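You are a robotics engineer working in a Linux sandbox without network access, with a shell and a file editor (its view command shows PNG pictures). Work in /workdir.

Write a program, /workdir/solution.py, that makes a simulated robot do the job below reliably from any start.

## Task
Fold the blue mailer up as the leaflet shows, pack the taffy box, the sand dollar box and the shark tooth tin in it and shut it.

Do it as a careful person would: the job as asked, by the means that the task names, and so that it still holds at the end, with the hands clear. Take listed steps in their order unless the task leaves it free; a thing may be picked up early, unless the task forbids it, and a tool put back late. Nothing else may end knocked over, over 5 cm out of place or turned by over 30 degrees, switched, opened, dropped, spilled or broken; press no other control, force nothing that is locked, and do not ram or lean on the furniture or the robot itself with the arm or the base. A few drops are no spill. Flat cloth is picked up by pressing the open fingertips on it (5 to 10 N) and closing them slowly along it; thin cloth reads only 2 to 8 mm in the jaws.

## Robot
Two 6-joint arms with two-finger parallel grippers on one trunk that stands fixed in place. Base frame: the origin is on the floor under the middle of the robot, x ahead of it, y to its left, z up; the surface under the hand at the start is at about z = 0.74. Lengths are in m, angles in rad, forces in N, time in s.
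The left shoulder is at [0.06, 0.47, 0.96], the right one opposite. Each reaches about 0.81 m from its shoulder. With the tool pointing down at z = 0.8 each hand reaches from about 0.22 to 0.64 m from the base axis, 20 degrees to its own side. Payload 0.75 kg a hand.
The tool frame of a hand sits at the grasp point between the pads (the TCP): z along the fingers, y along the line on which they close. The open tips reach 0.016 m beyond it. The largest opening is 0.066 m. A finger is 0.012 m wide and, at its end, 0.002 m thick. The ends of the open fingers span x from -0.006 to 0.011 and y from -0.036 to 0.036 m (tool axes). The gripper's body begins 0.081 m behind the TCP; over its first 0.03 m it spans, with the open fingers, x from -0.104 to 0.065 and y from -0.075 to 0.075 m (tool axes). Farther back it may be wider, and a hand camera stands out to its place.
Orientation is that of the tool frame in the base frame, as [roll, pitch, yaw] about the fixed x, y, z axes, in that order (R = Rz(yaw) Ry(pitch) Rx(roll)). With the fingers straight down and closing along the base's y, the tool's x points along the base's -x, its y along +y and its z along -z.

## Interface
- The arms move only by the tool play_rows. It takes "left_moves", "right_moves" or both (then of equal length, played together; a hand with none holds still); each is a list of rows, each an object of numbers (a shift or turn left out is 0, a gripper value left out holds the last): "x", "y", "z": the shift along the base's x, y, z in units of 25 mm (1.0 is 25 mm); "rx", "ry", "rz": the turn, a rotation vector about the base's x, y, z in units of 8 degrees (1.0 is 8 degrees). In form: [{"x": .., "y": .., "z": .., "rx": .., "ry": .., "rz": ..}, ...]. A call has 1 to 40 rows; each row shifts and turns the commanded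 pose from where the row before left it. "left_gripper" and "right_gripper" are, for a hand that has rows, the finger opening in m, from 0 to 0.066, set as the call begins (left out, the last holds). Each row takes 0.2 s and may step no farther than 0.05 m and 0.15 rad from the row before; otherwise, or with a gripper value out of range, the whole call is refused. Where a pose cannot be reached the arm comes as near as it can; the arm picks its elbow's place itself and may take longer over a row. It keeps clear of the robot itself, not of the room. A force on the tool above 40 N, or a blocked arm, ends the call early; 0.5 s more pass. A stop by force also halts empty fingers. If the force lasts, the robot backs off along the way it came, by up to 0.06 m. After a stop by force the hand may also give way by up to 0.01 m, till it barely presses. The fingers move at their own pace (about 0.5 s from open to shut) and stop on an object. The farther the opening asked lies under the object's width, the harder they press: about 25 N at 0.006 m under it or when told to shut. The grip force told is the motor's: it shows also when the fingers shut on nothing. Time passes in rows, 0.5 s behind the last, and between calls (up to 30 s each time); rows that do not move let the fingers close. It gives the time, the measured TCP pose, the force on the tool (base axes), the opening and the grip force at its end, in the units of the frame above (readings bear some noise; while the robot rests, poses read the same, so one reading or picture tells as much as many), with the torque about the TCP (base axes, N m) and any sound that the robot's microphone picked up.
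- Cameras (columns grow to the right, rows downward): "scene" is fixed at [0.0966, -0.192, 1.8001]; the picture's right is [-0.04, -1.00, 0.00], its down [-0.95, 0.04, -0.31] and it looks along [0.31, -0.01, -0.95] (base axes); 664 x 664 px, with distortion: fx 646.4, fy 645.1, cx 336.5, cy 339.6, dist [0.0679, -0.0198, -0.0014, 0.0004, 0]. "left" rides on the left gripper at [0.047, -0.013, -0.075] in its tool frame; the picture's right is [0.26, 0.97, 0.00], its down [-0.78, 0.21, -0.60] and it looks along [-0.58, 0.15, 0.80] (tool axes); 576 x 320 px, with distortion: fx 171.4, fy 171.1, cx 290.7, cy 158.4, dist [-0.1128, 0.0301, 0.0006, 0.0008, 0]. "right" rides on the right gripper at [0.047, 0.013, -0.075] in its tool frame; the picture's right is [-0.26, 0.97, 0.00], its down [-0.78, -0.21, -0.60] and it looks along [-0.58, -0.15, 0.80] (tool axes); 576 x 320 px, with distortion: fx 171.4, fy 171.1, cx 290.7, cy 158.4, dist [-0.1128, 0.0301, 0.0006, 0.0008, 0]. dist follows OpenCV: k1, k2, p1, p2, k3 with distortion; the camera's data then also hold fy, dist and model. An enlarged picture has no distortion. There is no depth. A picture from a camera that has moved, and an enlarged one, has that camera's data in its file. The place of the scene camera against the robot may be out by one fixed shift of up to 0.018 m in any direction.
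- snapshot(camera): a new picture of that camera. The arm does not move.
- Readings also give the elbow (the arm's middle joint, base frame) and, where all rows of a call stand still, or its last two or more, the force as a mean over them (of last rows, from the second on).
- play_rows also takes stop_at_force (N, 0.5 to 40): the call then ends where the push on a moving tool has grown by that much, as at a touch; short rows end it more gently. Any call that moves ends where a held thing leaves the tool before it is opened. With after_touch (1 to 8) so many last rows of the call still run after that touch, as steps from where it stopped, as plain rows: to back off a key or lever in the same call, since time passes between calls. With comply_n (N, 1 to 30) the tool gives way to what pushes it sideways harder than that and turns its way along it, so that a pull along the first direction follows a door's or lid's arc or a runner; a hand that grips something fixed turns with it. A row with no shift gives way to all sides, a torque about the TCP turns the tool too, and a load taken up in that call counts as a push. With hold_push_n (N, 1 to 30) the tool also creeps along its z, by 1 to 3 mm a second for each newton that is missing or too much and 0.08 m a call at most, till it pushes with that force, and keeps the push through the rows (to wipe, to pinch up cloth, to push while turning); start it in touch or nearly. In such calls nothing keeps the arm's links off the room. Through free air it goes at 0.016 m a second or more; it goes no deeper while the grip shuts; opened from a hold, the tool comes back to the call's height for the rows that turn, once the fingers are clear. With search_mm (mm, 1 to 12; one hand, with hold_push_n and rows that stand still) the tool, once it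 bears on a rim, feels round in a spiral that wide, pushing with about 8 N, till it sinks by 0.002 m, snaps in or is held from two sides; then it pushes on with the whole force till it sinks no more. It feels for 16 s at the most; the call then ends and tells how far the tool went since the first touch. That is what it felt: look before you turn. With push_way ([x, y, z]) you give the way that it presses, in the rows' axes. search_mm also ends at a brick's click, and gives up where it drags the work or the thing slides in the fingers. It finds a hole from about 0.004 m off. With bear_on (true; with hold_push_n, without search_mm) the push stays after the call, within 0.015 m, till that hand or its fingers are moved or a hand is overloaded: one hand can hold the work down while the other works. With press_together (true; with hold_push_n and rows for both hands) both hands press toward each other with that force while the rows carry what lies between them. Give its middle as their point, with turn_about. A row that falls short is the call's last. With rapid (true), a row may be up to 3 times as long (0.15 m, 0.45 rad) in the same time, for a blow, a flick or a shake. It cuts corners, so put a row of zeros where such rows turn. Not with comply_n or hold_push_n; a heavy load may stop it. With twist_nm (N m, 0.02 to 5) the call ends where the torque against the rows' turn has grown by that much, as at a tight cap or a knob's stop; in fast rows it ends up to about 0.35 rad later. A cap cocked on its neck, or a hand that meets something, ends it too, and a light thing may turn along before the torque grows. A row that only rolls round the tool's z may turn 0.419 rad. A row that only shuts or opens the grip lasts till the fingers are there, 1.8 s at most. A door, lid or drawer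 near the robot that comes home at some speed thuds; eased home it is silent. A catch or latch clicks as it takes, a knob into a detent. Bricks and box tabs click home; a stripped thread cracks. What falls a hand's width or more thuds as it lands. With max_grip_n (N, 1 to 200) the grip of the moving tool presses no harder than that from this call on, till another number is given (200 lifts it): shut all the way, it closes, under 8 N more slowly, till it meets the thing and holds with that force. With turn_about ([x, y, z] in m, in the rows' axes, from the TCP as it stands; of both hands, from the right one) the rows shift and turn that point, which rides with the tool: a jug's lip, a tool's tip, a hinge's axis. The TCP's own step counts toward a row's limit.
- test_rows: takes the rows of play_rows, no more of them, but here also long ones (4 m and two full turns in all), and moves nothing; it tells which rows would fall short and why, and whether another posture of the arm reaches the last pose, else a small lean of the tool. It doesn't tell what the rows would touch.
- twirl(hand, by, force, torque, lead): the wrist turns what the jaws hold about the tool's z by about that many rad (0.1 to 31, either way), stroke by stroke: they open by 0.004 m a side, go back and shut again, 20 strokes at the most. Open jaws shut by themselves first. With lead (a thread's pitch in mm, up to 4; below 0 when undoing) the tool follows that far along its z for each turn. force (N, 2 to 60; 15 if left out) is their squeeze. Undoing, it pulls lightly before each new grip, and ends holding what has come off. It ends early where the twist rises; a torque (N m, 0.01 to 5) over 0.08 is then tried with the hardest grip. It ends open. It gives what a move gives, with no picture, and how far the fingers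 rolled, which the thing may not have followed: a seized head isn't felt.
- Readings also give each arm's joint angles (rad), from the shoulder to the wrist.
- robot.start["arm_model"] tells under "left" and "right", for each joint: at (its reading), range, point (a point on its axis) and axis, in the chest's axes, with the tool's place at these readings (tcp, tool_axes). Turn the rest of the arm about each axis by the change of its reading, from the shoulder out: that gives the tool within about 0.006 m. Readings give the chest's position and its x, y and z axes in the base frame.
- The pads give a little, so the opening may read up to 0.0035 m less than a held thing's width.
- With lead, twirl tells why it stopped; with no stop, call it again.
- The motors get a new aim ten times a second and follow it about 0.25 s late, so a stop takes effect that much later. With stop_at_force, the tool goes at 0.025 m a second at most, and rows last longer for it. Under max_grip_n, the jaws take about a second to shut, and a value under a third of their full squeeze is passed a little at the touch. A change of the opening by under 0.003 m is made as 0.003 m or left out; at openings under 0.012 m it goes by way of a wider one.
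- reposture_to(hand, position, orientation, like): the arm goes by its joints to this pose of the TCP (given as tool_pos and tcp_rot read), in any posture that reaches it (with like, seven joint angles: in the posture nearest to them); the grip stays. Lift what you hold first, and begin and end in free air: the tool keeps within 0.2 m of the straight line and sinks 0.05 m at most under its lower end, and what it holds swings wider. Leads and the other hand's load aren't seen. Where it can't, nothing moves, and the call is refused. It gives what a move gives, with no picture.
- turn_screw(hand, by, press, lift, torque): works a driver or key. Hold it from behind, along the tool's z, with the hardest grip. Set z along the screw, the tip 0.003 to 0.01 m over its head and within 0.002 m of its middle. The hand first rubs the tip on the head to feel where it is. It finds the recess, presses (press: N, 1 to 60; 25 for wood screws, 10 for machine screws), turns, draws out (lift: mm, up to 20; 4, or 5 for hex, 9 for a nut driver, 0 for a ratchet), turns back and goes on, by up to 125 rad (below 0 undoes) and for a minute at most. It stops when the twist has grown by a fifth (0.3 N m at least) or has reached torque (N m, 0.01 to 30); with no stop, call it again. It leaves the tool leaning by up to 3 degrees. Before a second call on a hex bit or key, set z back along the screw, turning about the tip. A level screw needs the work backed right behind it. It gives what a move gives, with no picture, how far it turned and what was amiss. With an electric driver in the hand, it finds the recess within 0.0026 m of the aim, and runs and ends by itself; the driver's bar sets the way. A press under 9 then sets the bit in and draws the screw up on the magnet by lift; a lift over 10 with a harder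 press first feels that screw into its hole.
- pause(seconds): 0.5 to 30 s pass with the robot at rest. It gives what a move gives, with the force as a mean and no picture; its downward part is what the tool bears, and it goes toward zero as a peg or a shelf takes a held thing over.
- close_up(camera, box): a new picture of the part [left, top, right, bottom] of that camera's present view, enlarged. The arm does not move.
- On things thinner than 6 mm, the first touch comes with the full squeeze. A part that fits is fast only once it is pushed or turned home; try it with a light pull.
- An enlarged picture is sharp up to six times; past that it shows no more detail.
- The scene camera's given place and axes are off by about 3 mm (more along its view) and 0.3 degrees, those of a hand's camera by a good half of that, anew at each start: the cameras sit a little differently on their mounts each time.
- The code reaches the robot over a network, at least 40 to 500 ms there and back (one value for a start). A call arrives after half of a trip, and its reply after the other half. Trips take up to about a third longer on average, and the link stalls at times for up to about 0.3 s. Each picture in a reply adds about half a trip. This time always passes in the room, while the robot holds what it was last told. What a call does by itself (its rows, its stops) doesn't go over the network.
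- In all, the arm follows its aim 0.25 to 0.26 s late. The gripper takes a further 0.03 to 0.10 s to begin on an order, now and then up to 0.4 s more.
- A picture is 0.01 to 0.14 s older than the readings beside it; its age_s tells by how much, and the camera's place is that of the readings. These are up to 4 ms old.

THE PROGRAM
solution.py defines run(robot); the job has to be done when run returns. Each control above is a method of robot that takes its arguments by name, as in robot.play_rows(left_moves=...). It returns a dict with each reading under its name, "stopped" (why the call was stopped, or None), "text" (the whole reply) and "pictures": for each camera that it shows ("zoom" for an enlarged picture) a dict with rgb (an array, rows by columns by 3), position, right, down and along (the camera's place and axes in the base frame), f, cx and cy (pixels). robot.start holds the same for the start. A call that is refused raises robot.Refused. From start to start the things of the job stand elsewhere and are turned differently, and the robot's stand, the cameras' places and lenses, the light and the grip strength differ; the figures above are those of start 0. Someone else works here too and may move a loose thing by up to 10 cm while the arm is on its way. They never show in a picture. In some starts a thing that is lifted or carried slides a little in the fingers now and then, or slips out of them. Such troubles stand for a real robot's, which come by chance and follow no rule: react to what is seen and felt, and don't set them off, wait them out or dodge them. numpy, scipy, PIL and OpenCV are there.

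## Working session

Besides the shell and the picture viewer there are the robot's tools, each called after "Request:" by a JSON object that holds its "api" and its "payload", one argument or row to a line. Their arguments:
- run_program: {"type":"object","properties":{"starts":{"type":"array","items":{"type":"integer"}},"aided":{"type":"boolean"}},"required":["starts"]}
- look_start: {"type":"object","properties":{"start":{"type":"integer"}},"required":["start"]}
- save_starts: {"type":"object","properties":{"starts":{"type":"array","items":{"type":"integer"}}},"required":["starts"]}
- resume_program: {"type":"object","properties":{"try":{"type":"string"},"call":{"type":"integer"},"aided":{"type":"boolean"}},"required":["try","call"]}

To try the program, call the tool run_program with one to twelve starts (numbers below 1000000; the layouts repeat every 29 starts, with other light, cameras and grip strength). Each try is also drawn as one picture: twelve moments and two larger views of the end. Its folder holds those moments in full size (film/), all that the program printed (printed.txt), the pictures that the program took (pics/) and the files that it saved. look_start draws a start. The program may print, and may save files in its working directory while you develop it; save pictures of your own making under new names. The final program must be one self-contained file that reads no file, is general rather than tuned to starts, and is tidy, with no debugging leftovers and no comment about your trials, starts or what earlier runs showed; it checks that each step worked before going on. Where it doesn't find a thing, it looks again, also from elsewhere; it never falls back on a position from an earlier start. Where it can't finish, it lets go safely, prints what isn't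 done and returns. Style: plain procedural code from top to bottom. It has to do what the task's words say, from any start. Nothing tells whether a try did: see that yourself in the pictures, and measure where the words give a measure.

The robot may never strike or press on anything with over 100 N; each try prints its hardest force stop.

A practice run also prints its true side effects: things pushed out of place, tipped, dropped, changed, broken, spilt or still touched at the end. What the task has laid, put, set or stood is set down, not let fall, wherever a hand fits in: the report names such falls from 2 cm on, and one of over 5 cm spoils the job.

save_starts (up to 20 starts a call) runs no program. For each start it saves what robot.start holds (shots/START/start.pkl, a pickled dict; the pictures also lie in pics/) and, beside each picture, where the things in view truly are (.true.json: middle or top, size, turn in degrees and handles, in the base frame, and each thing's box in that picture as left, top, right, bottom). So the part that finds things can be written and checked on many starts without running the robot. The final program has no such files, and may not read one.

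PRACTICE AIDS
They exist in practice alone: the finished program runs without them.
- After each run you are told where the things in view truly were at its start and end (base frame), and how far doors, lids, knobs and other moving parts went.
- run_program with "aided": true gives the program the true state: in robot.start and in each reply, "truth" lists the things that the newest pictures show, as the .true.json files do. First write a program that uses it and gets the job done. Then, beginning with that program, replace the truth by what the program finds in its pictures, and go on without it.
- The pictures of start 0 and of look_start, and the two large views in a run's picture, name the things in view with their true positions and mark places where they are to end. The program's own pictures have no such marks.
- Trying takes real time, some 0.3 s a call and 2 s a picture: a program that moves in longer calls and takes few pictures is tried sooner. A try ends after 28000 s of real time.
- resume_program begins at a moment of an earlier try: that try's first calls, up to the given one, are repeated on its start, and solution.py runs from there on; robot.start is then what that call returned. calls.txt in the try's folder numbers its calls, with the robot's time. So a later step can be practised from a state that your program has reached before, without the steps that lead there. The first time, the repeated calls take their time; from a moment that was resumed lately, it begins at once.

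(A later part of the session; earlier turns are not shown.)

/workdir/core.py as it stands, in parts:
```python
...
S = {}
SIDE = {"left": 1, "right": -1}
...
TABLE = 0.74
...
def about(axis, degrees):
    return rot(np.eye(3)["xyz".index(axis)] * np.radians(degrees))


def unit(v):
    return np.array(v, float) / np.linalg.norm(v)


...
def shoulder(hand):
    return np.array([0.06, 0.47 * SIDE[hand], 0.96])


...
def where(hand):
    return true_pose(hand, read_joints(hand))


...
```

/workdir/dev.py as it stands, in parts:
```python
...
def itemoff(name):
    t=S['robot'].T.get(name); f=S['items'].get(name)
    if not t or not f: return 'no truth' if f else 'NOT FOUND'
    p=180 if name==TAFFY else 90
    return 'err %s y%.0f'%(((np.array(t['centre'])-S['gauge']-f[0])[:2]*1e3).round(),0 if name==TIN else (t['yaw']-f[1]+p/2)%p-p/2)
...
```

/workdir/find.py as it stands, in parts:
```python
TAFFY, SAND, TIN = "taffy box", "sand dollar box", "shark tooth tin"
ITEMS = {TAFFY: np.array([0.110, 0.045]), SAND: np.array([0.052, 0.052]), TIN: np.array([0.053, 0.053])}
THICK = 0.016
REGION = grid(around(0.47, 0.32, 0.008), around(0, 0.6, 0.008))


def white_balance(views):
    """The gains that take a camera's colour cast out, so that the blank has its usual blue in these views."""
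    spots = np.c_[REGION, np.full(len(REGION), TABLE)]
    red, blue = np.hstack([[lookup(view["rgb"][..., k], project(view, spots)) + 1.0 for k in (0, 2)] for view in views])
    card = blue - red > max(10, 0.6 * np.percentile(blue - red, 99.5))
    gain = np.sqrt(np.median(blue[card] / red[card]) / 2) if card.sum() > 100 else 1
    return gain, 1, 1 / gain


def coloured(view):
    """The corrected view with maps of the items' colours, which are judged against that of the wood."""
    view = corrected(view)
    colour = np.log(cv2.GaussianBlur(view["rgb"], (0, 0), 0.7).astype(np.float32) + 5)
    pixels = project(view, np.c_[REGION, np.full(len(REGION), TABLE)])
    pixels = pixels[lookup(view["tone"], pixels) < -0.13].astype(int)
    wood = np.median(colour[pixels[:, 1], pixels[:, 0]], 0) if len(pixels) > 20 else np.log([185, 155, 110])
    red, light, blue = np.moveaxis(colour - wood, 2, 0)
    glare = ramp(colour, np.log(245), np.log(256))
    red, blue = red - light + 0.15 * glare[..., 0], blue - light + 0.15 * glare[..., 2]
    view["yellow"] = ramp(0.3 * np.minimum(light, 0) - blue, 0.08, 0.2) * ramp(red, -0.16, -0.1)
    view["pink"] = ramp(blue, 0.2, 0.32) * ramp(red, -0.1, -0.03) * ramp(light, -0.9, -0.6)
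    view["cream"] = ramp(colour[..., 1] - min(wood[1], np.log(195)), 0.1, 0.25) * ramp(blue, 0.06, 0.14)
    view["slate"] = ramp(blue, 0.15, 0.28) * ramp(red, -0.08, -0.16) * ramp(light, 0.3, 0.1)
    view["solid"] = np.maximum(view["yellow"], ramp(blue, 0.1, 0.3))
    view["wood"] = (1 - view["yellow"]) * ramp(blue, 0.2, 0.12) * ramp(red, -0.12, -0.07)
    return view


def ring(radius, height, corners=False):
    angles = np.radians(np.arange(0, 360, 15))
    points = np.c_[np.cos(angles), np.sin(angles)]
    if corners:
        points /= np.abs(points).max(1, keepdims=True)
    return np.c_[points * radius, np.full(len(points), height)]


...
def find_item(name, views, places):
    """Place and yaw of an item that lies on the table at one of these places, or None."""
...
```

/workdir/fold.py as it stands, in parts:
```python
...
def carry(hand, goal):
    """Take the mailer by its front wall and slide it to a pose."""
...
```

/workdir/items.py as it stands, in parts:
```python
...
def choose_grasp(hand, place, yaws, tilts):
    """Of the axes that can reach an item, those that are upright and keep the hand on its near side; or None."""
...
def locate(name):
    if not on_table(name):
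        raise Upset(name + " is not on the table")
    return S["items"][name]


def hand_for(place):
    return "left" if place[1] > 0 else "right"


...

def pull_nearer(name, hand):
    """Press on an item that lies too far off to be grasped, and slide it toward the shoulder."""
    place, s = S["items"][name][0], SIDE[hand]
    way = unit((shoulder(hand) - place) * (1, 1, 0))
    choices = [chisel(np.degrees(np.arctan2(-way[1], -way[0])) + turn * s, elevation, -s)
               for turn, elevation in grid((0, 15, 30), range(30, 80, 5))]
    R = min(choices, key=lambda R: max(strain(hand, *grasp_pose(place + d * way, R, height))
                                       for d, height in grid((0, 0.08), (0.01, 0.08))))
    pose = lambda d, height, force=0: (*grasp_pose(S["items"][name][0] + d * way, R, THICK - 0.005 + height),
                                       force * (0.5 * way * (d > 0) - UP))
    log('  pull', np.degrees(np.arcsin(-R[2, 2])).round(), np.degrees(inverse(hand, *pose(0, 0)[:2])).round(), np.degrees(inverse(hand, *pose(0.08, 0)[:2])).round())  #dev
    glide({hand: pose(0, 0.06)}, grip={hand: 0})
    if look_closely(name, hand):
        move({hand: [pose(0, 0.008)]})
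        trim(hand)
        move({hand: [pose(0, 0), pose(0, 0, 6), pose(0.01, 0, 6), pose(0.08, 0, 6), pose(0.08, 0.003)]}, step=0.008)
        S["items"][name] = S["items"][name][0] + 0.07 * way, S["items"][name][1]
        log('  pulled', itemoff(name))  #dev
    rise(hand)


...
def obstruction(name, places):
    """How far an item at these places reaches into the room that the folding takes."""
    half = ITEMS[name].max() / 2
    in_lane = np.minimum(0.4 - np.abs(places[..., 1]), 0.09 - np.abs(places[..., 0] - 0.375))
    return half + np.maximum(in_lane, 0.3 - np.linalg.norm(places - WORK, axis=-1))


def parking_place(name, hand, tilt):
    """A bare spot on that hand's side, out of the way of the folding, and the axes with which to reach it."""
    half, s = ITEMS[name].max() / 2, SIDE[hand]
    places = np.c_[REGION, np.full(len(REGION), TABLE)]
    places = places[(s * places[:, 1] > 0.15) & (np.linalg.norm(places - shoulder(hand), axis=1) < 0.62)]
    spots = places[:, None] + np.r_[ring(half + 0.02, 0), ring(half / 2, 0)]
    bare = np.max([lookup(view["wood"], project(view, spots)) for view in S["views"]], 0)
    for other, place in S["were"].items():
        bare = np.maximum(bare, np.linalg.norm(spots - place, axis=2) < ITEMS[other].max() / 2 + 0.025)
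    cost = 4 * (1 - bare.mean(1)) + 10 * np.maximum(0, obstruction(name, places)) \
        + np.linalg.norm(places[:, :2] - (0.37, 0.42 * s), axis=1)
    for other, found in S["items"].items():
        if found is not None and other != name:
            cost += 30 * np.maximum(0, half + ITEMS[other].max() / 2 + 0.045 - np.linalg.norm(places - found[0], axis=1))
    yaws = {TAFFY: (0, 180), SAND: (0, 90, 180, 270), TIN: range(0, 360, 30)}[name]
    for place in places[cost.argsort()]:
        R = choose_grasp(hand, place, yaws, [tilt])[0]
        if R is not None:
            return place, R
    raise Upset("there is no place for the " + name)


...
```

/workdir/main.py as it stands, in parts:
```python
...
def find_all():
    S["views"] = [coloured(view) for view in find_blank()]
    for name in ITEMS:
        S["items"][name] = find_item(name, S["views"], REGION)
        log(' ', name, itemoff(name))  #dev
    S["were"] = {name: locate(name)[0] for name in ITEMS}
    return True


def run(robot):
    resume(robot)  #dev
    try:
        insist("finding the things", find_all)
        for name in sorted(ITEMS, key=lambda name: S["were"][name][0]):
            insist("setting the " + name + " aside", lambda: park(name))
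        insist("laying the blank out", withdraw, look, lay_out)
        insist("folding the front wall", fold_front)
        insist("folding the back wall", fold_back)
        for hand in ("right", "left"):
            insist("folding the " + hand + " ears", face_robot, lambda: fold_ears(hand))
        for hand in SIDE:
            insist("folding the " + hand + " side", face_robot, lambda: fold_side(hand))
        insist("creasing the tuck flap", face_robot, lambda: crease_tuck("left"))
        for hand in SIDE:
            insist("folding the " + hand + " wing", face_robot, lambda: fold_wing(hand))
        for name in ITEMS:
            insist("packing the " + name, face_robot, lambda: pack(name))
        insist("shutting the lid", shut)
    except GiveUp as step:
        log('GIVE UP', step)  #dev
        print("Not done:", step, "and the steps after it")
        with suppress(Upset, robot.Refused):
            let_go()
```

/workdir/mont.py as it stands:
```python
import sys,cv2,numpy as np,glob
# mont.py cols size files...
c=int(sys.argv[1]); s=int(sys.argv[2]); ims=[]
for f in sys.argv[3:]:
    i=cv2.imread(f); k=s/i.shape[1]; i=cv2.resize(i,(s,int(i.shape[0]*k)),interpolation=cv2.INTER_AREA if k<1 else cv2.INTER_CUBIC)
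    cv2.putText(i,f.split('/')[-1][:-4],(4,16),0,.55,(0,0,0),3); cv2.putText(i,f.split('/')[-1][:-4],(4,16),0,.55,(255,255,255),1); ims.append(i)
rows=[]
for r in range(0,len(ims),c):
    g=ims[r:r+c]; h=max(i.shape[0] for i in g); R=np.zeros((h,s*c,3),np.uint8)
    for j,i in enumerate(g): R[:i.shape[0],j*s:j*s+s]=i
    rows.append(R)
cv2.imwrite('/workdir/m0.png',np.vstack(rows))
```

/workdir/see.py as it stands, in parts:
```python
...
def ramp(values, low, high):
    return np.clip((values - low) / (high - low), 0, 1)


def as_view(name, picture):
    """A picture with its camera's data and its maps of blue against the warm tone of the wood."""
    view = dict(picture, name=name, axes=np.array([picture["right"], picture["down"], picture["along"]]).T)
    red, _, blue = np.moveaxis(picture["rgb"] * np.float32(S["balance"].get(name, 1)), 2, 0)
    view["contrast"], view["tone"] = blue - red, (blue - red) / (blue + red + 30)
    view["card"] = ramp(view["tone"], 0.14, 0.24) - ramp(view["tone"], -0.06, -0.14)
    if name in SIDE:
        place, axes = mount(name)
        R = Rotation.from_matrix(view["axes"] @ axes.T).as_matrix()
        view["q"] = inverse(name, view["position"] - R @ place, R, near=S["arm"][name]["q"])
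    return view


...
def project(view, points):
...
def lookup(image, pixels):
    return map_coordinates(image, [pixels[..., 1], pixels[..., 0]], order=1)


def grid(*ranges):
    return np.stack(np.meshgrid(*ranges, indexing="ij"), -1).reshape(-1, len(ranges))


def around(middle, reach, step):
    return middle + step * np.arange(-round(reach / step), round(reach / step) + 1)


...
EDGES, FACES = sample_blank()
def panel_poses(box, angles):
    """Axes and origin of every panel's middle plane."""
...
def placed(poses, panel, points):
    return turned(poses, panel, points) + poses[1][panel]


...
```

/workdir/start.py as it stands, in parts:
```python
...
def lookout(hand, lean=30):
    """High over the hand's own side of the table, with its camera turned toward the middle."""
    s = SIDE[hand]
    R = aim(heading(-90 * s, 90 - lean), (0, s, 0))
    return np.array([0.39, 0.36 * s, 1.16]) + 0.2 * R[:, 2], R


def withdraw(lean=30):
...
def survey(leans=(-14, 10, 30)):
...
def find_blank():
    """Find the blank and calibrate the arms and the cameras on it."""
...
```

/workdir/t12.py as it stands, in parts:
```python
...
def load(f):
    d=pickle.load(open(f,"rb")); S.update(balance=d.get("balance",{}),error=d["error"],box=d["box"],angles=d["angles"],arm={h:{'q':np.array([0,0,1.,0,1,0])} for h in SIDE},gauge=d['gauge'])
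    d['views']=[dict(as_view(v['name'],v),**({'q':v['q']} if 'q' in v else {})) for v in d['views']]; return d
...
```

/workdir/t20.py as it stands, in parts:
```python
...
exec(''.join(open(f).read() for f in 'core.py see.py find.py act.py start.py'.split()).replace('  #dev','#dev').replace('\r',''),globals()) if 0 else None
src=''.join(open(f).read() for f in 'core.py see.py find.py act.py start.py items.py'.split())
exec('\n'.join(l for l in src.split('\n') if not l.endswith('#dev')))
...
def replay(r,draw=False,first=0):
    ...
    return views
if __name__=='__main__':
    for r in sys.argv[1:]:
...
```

View /workdir/runs/065_start3002/film.png

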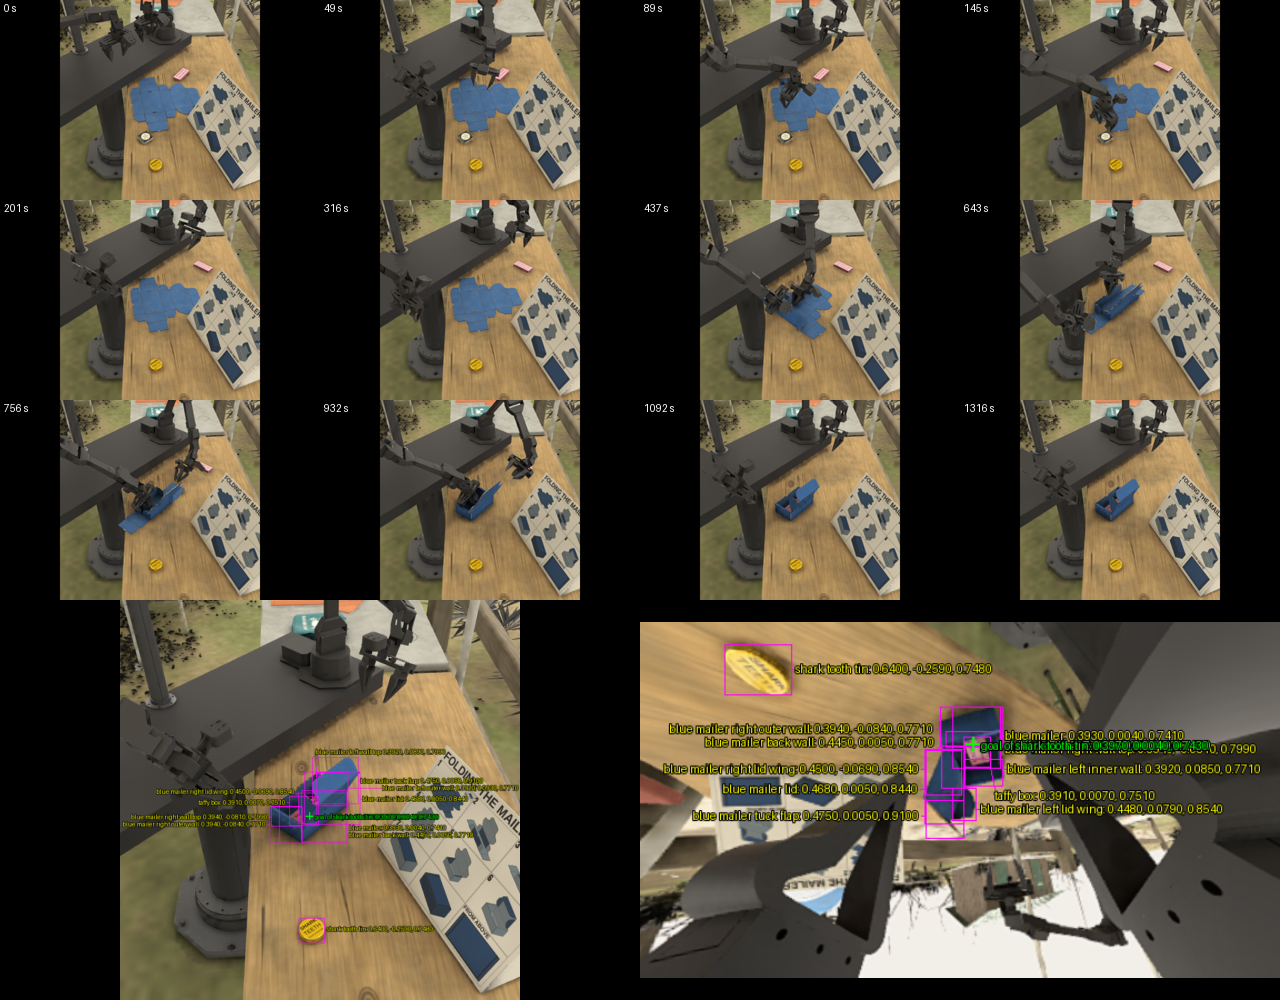

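```bash
cd /workdir && cat > t27.py <<'EOF'
# cache the calibrated survey views of runs
from t20 import *
import pickle,os,io,contextlib
def survey_of(r):
    f=r+'/survey.pkl'
    if not os.path.exists(f):
        with contextlib.redirect_stdout(io.StringIO()): V=replay(r)
        pickle.dump((S['error'],S['balance'],S['box'],[{k:x for k,x in v.items() if k not in('contrast','tone','card')} for v in V[:7]]),open(f,'wb'))
    e,b,box,V=pickle.load(open(f,'rb')); S.update(error=e,balance=b,box=box,arm={h:{'q':None} for h in SIDE},angles={})
    S['views']=[coloured(as_view(v['name'],v)) for v in V]; return S['views']
XS,YS=np.arange(.85,.1,-.004),np.arange(.65,-.65,-.004); P=np.c_[grid(XS,YS),np.full(len(XS)*len(YS),TABLE)]
def rect(v,img): return np.dstack([lookup(img[...,k].astype(np.float32),project(v,P)).reshape(len(XS),-1) for k in range(3)])
if __name__=='__main__':
    for r in sys.argv[1:]: V=survey_of(r)
    ims=[rect(v,v['rgb']) for v in V]+[np.max([rect(v,np.dstack([v['wood']]*3)*255) for v in V],0)]
    cv2.imwrite('m0.png',np.vstack([np.hstack(ims[:4]),np.hstack(ims[4:])]).astype(np.uint8)[:,:,::-1])
EOF
python3 t27.py runs/065_start3002; cat runs/065_start3002/pics/124_right.json | cut -c1-60; (OMP_NUM_THREADS=1 nohup python3 -c "
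from t27 import *
for r in sorted(glob.glob('runs/05[589]_*')+glob.glob('runs/065_*')): survey_of(r)
" > o3.txt 2>&1 &)
```

```text
{"position": [0.285, -0.437, 0.9095], "right": [0.2395, 0.97
```

View /workdir/m0.png

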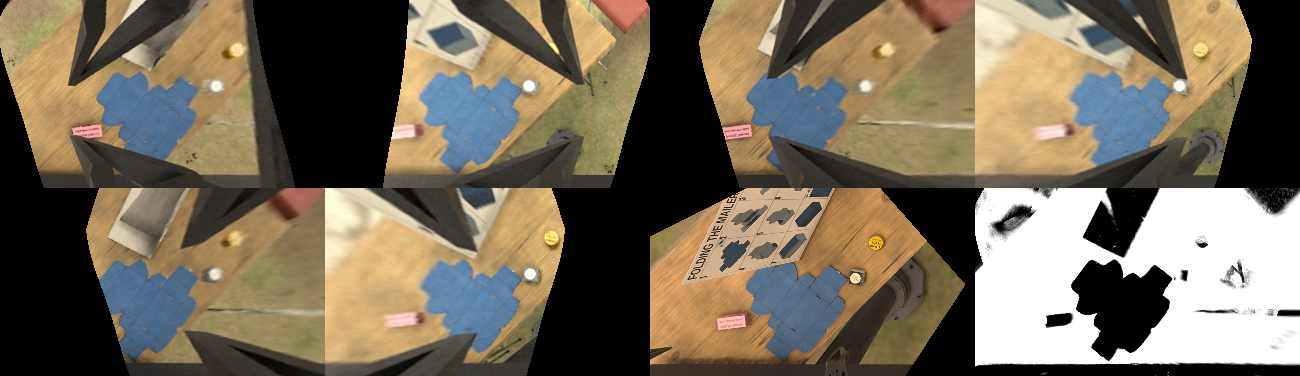

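```bash
cd /workdir && sleep 200; cat o3.txt; ls runs/*/survey.pkl | wc -l; cat > t28.py <<'EOF'
from t27 import *
def table_map(places):
    rim = placed(panel_poses(S["box"], {}), EDGES[0], EDGES[1] + 0.02 * EDGES[2]); votes=[]
    for view in S["views"]:
        colour = np.log(cv2.GaussianBlur(view["rgb"], (0, 0), 1.5) + 5.0)
        red, light = colour[..., 0] - colour[..., 1], colour[..., 1]
        pixels = project(view, rim); pixels = pixels[lookup(view["card"], pixels) < -0.9]
        spots = project(view, places)
        votes.append(np.where(lookup(view["card"], spots) < -0.9, lookup(red, spots) - np.median(lookup(red, pixels)), np.nan))
    return np.array(votes)
ims=[]
for r in sys.argv[1:]:
    survey_of(r); v=table_map(P); k=np.isfinite(v); m=np.nansum(np.clip(v,-.1,.03),0)/np.maximum(k.sum(0),1)
    im=np.dstack([np.clip(128+(m+.035)*2500,0,255).reshape(len(XS),-1)]*3).astype(np.uint8); im[(k.sum(0)==0).reshape(len(XS),-1)]=(0,0,200)
    im=cv2.resize(im,None,fx=.6,fy=.6,interpolation=cv2.INTER_AREA); cv2.putText(im,str(int(r.split('start')[1])%29),(2,12),0,.45,(255,0,0),1); ims.append(im)
while len(ims)%6: ims.append(ims[0]*0)
cv2.imwrite('m0.png',np.vstack([np.hstack(ims[i:i+6]) for i in range(0,len(ims),6)])[:,:,::-1])
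EOF
python3 t28.py $(ls runs/*/survey.pkl | xargs -n1 dirname) 2>&1 | tail -3
```

```text
38
```

View /workdir/m0.png

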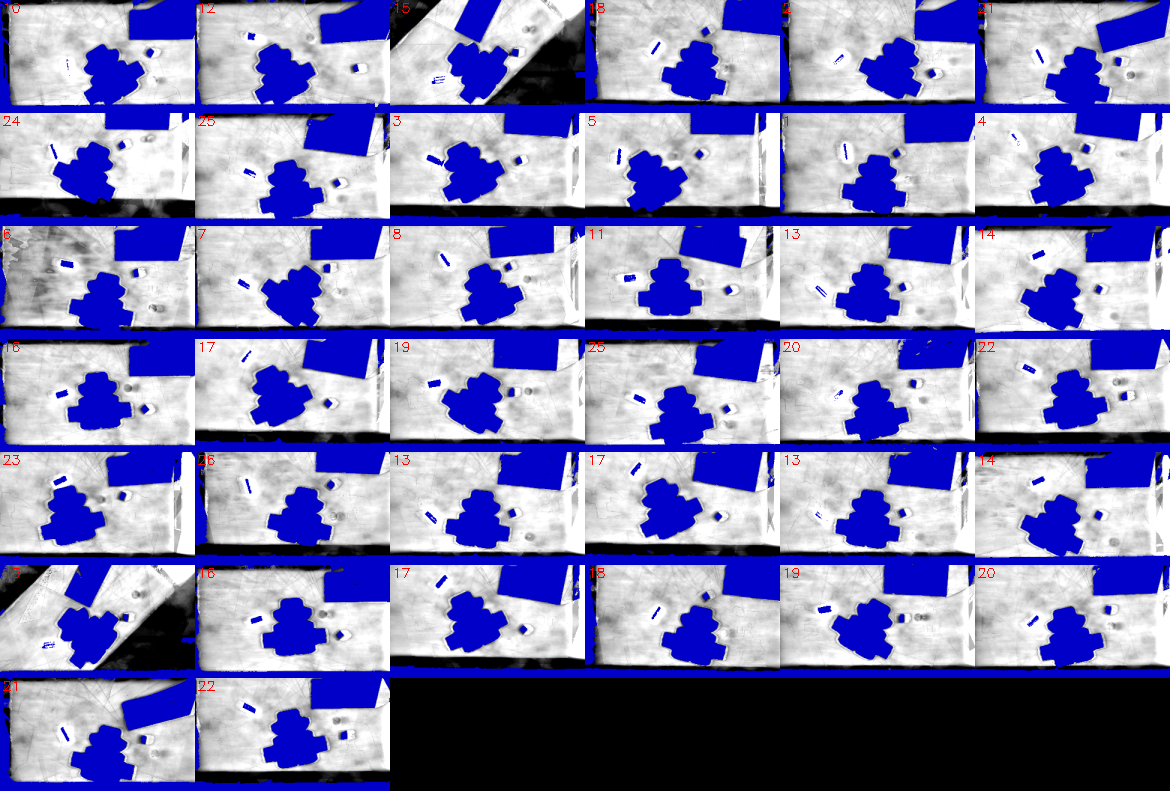

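```bash
cd /workdir && python3 - <<'EOF'
def sub(f,a,b):
    s=open(f).read(); assert s.count(a)==1,(f,a,s.count(a)); open(f,'w').write(s.replace(a,b))
sub('find.py','''def ring(radius''','''def bare_table(views, spots):
    """In what share of the views these spots have the hue of the wood around the flat blank, unlike the ground."""
    rim = placed(panel_poses(S["box"], {}), EDGES[0], EDGES[1] + 0.02 * EDGES[2])
    votes, voters = 0, 0.2
    for view in views:
        red, green, _ = np.moveaxis(cv2.GaussianBlur(view["rgb"], (0, 0), 1.5) + 5.0, 2, 0)
        hue, warm = np.log(red / green), 1.0 * (view["card"] < -0.9) * (red < 255)
        beside, pixels = project(view, rim), project(view, spots)
        wood = lookup(hue, beside)[lookup(warm, beside) > 0.9]
        if len(wood) > 20:
            votes = votes + lookup(warm, pixels) * ramp(np.abs(lookup(hue, pixels) - np.median(wood)), 0.06, 0.035)
            voters = voters + lookup(warm, pixels)
    return votes / voters


def ring(radius''')
sub('items.py','''    spots = places[:, None] + np.r_[ring(half + 0.02, 0), ring(half / 2, 0)]
    bare = np.max([lookup(view["wood"], project(view, spots)) for view in S["views"]], 0)
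''','''    spots = places[:, None] + np.r_[ring(half + 0.03, 0), ring(half + 0.01, 0), ring(half / 2, 0)]
    bare = ramp(bare_table(S["views"], spots), 0.3, 0.6)
''')
sub('items.py','''    cost = 4 * (1 - bare.mean(1))''','''    cost = 10 * (1 - bare.mean(1))''')
EOF
cat > t29.py <<'EOF'
from t27 import *
ims=[]
for r in sys.argv[1:]:
    V=survey_of(r); S['items']={n:find_item(n,V,REGION) for n in ITEMS}; S['were']={n:f[0] for n,f in S['items'].items()}
    im=np.dstack([ramp(bare_table(V,P),.3,.6).reshape(len(XS),-1)*200+30]*3).astype(np.uint8); out=[]
    px=lambda p:(int((.65-p[1])/.004),int((.85-p[0])/.004))
    for n in sorted(ITEMS,key=lambda n:S['were'][n][0]):
        pl,yaw=S['items'][n]; hand=hand_for(pl); cv2.circle(im,px(pl),3,(0,160,0),-1)
        if obstruction(n,pl)<-.03: continue
        R,*tilt=choose_grasp(hand,pl,yaw+np.arange(0,360,{TAFFY:180,SAND:90,TIN:15}[n]),range(-35,36,5))
        p,R=parking_place(n,hand,tilt[0] if tilt else -20); S['items'][n]=p,0; cv2.circle(im,px(p),int(ITEMS[n].max()/2/.004),(255,0,0),2); out.append('%s %s %.0f'%(n[:2],(p[:2]*100).round().astype(int),obstruction(n,p)*1e3))
    L=int(r.split('start')[1])%29; im=cv2.resize(im,None,fx=.6,fy=.6,interpolation=cv2.INTER_AREA); cv2.putText(im,str(L),(2,12),0,.45,(255,255,0),1); ims.append(im)
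    if L in(15,21,6,5): print(L,*out)
while len(ims)%6: ims.append(ims[0]*0)
cv2.imwrite('m0.png',np.vstack([np.hstack(ims[i:i+6]) for i in range(0,len(ims),6)])[:,:,::-1])
EOF
python3 t29.py runs/055* runs/058* runs/059_start103* runs/059_start1041 runs/065_start300[28] 2>&1 | tail
```

```text
15 ta [37 46] -1 sa [ 62 -35] -98
21 sh [ 40 -43] -5 sa [ 29 -43] -6 ta [37 46] -1
5 sh [37 43] -5 sa [ 37 -43] -6
6 sh [ 38 -43] -5 sa [ 33 -51] -86 ta [43 46] -1
15 ta [37 46] -1 sa [ 63 -37] -116
21 sh [ 42 -43] -5 sa [ 37 -51] -86 ta [37 46] -1
```

View /workdir/m0.png

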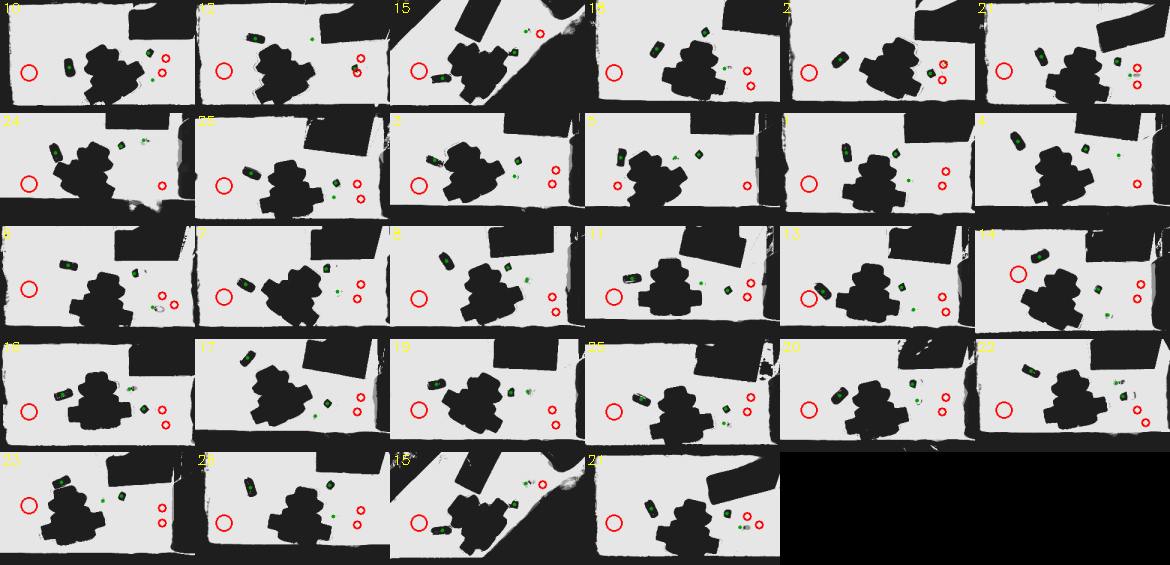

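```bash
cd /workdir && python3 - <<'EOF'
def sub(f,a,b):
    s=open(f).read(); assert s.count(a)==1,(f,a,s.count(a)); open(f,'w').write(s.replace(a,b))
s=open('find.py').read(); a=s.index('def bare_table'); b=s.index('def ring(')
open('find.py','w').write(s[:a]+'''def bare_table(views):
    """Map over the region of where the views show the hue of the wood around the flat blank, unlike the ground's."""
    rim = placed(panel_poses(S["box"], {}), EDGES[0], EDGES[1] + 0.02 * EDGES[2])
    votes, voters = np.zeros(len(REGION)), 0.2
    for view in views:
        red, green, _ = np.moveaxis(cv2.GaussianBlur(view["rgb"], (0, 0), 1.5) + 5.0, 2, 0)
        hue, warm = np.log(red / green), 1.0 * (view["card"] < -0.9) * (red < 255)
        beside, pixels = project(view, rim), project(view, SURFACE)
        wood = lookup(hue, beside)[lookup(warm, beside) > 0.9]
        if len(wood) > 20:
            votes = votes + lookup(warm, pixels) * ramp(np.abs(lookup(hue, pixels) - np.median(wood)), 0.06, 0.035)
            voters = voters + lookup(warm, pixels)
    bare = ramp(votes / voters, 0.3, 0.6)
    for name, (place, _) in S["items"].items():
        bare[np.linalg.norm(SURFACE - place, axis=1) < ITEMS[name].max() / 2 + 0.025] = 1
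    return bare.reshape(len(np.unique(REGION[:, 0])), -1)


'''+s[b:])
sub('find.py','''around(0, 0.6, 0.008))
''','''around(0, 0.6, 0.008))
SURFACE = np.c_[REGION, np.full(len(REGION), TABLE)]
''')
sub('find.py','''    spots = np.c_[REGION, np.full(len(REGION), TABLE)]
    red, blue = np.hstack([[lookup(view["rgb"][..., k], project(view, spots))''','''    red, blue = np.hstack([[lookup(view["rgb"][..., k], project(view, SURFACE))''')
sub('find.py','project(view, np.c_[REGION, np.full(len(REGION), TABLE)])','project(view, SURFACE)')
s=open('items.py').read(); a=s.index('    half, s = ITEMS[name].max() / 2, SIDE[hand]'); b=s.index('    yaws = {TAFFY: (0, 180)')
open('items.py','w').write(s[:a]+'''    s = SIDE[hand]
    places = SURFACE[(s * SURFACE[:, 1] > 0.15) & (np.linalg.norm(SURFACE - shoulder(hand), axis=1) < 0.6)]
    cost = unfit(name, places) + 10 * np.maximum(0, obstruction(name, places)) \\
        + np.linalg.norm(places[:, :2] - (0.37, 0.42 * s), axis=1)
'''+s[b:])
sub('items.py','''def pull_nearer(name, hand):''','''def unfit(name, places):
    """How ill these places suit an item: off the bare table or near its edge, or close to another item."""
    half = ITEMS[name].max() / 2
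    spots = places[:, None] + np.r_[ring(half + 0.03, 0), ring(half + 0.01, 0), ring(half / 2, 0)]
    cost = 10 * (1 - lookup(S["table"], (spots[..., :2] - REGION[0])[..., ::-1] / 0.008).mean(1))
    for other, found in S["items"].items():
        if found is not None and other != name:
            cost += 30 * np.maximum(0, half + ITEMS[other].max() / 2 + 0.045 - np.linalg.norm(places - found[0], axis=1))
    return cost


def pull_nearer(name, hand):''')
sub('items.py','''    way = unit((shoulder(hand) - place) * (1, 1, 0))
''','''    turns = np.array([0, -15, 15, -30, 30])
    ways = np.array([about("z", turn) @ unit((shoulder(hand) - place) * (1, 1, 0)) for turn in turns])
    way = ways[(unfit(name, place + 0.08 * ways) + 0.02 * np.abs(turns)).argmin()]
''')
sub('main.py','''    S["views"] = [coloured(view) for view in find_blank()]
    for name in ITEMS:
        S["items"][name] = find_item(name, S["views"], REGION)
        log(' ', name, itemoff(name))  #dev
    S["were"] = {name: locate(name)[0] for name in ITEMS}
    return True
''','''    views = [coloured(view) for view in find_blank()]
    for name in ITEMS:
        S["items"][name] = find_item(name, views, REGION)
        log(' ', name, itemoff(name))  #dev
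        locate(name)
    S["table"] = bare_table(views)
    return True
''')
sub('main.py','key=lambda name: S["were"][name][0]','key=lambda name: S["items"][name][0][0]')
sub('t29.py',"S['were']={n:f[0] for n,f in S['items'].items()}","S['were']={n:f[0] for n,f in S['items'].items()}; S['table']=bare_table(V)")
sub('t29.py',"ramp(bare_table(V,P),.3,.6)","lookup(S['table'],(P[:,:2]-REGION[0])[:,::-1]/.008)")
sub('t29.py',"    L=int(","""    for n in ITEMS:
        pl,yaw=S['items'][n]; hand=hand_for(pl)
        if np.linalg.norm((pl-shoulder(hand))[:2])>.57:
            turns=np.array([0,-15,15,-30,30]); ways=np.array([about("z",t)@unit((shoulder(hand)-pl)*(1,1,0)) for t in turns]); c=unfit(n,pl+.08*ways); print(r[5:],n[:4],pl[:2],'pull',turns[(c+.02*abs(turns)).argmin()],c.round(1))
        S['items'].pop(n)
    L=int(""")
EOF
python3 t29.py runs/055* runs/058* runs/059_start103* runs/059_start1041 runs/065_start300[28] 2>&1 | tail -20; grep -n '"were"\|"views"' *.py | grep -v "^t[0-9]\|^solution"
```

```text
055_start15 shar [ 0.64 -0.26] pull 0 [0.  0.  0.1 0.  0.2]
15 ta [37 46] -1 sa [ 54 -26] 19
21 sh [ 42 -43] -5 sa [ 37 -51] -86 ta [37 46] -1
055_start24 shar [ 0.67 -0.31] pull 0 [0. 0. 0. 0. 0.]
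5 sh [37 43] -5 sa [ 37 -43] -6
058_start1019 taff [0.66 0.36] pull 0 [0. 0. 0. 0. 0.]
6 sh [ 38 -43] -5 sa [ 33 -51] -86 ta [43 46] -1
058_start1032 taff [0.72 0.3 ] pull 0 [0.2 0.  0.6 0.  1.1]
065_start3002 shar [ 0.64 -0.26] pull 0 [0.  0.  0.1 0.  0.2]
15 ta [37 46] -1 sa [ 54 -26] 19
21 sh [ 42 -43] -5 sa [ 37 -51] -86 ta [37 46] -1
```

```bash
cd /workdir
ls runs/065_start3005/pics/*zoom.png | tail -16 | xargs -n1 basename | tr '\n' ' '; tail -105 runs/065_start3005/calls.txt | grep -v "snap\|pause" | awk '{printf "%s:%s:%s ",$1,$2,substr($4,1,1)}'; python3 mont.py 6 220 $(ls runs/065_start3005/pics/*zoom.png | tail -12)
```

```text
606_zoom.png 616_zoom.png 628_zoom.png 638_zoom.png 643_zoom.png 655_zoom.png 663_zoom.png 669_zoom.png 676_zoom.png 682_zoom.png 690_zoom.png 696_zoom.png 707_zoom.png 713_zoom.png 721_zoom.png 727_zoom.png 576:859.9:c 577:864.0:p 578:865.6:p 579:866.8:p 580:870.4:p 581:878.4:p 585:879.7:c 586:884.3:p 590:885.7:c 591:887.0:p 592:889.6:p 593:893.8:p 594:895.1:p 595:900.5:p 597:908.8:p 598:910.3:p 602:911.7:c 603:913.9:p 604:915.3:p 605:919.7:p 609:921.1:c 610:922.9:p 611:931.5:p 615:932.9:c 616:934.4:p 617:935.7:p 618:944.4:p 622:945.7:c 623:947.1:p 624:955.5:p 628:956.9:c 629:958.8:p 630:960.1:p 631:968.5:p 635:969.9:c 636:972.8:p 637:978.4:p 641:979.8:c 642:981.2:p 643:982.0:p 644:984.1:p 645:989.9:p 646:990.9:p 647:992.2:p 648:1000.6:p 652:1002.0:c 653:1003.8:p 654:1012.5:p 658:1013.9:c 659:1015.5:p 660:1016.9:p 661:1025.5:p 665:1026.9:c 666:1028.3:p 667:1035.7:p 671:1037.0:c 672:1039.0:p 673:1040.0:p 674:1041.4:p 675:1049.2:p 676:1050.0:r 677:1050.8:r 
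```

View /workdir/m0.png

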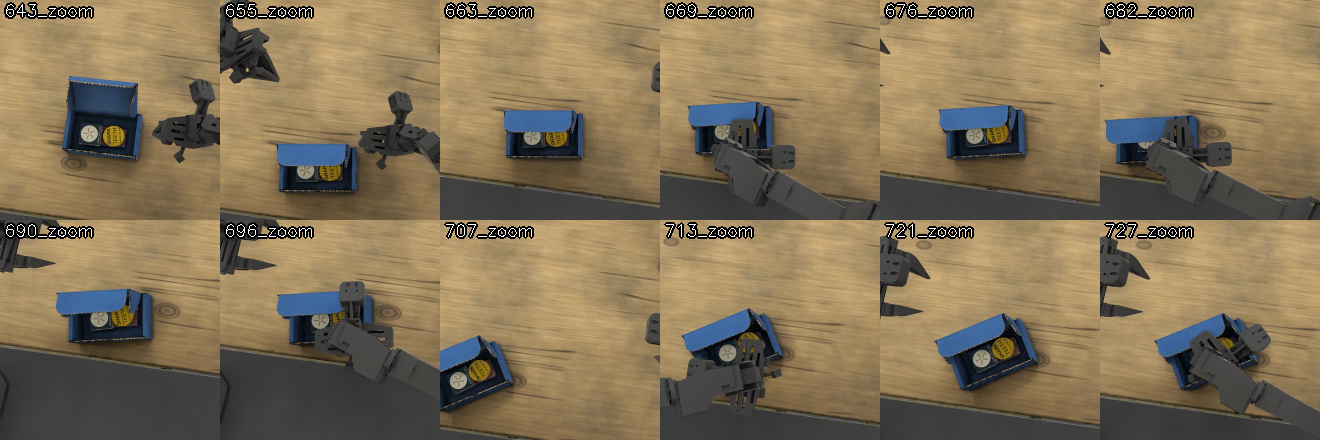

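```bash
cd /workdir
./B; python3 dry.py 15 | tail -1; ls runs/065_start3008/film | tr '\n' ' '; python3 mont.py 6 220 $(ls runs/065_start3008/film/*.png | head -6)
```

```text
-- setting the taffy box aside t=12
00_0s.png 01_43s.png 02_77s.png 03_118s.png 04_174s.png 05_243s.png 06_380s.png 07_527s.png 08_687s.png 09_803s.png 10_944s.png 11_1072s.png Traceback (most recent call last):
  File "/workdir/dry.py", line 78, in <module>
    G['run'](F); print('dry: calls',F.n,'looks',F.looks,'time %.0f'%F.t)
    ~~~~~~~~^^^
  File "<string>", line 1641, in run
  File "<string>", line 1618, in run
  File "/workdir/dry.py", line 74, in insist
    print('--',what,'t=%.0f'%F.t); ins(what,*a)
                                   ~~~^^^^^^^^^
  File "<string>", line 1592, in insist
  File "<string>", line 1618, in <lambda>
  File "<string>", line 1061, in park
  File "/workdir/dry.py", line 76, in parking_place
    def parking_place(*a): p=pp(*a); print('   park',a,p[0].round(3)); return p
                             ~~^^^^
  File "<string>", line 1034, in parking_place
  File "<string>", line 949, in unfit
KeyError: 'table'
```

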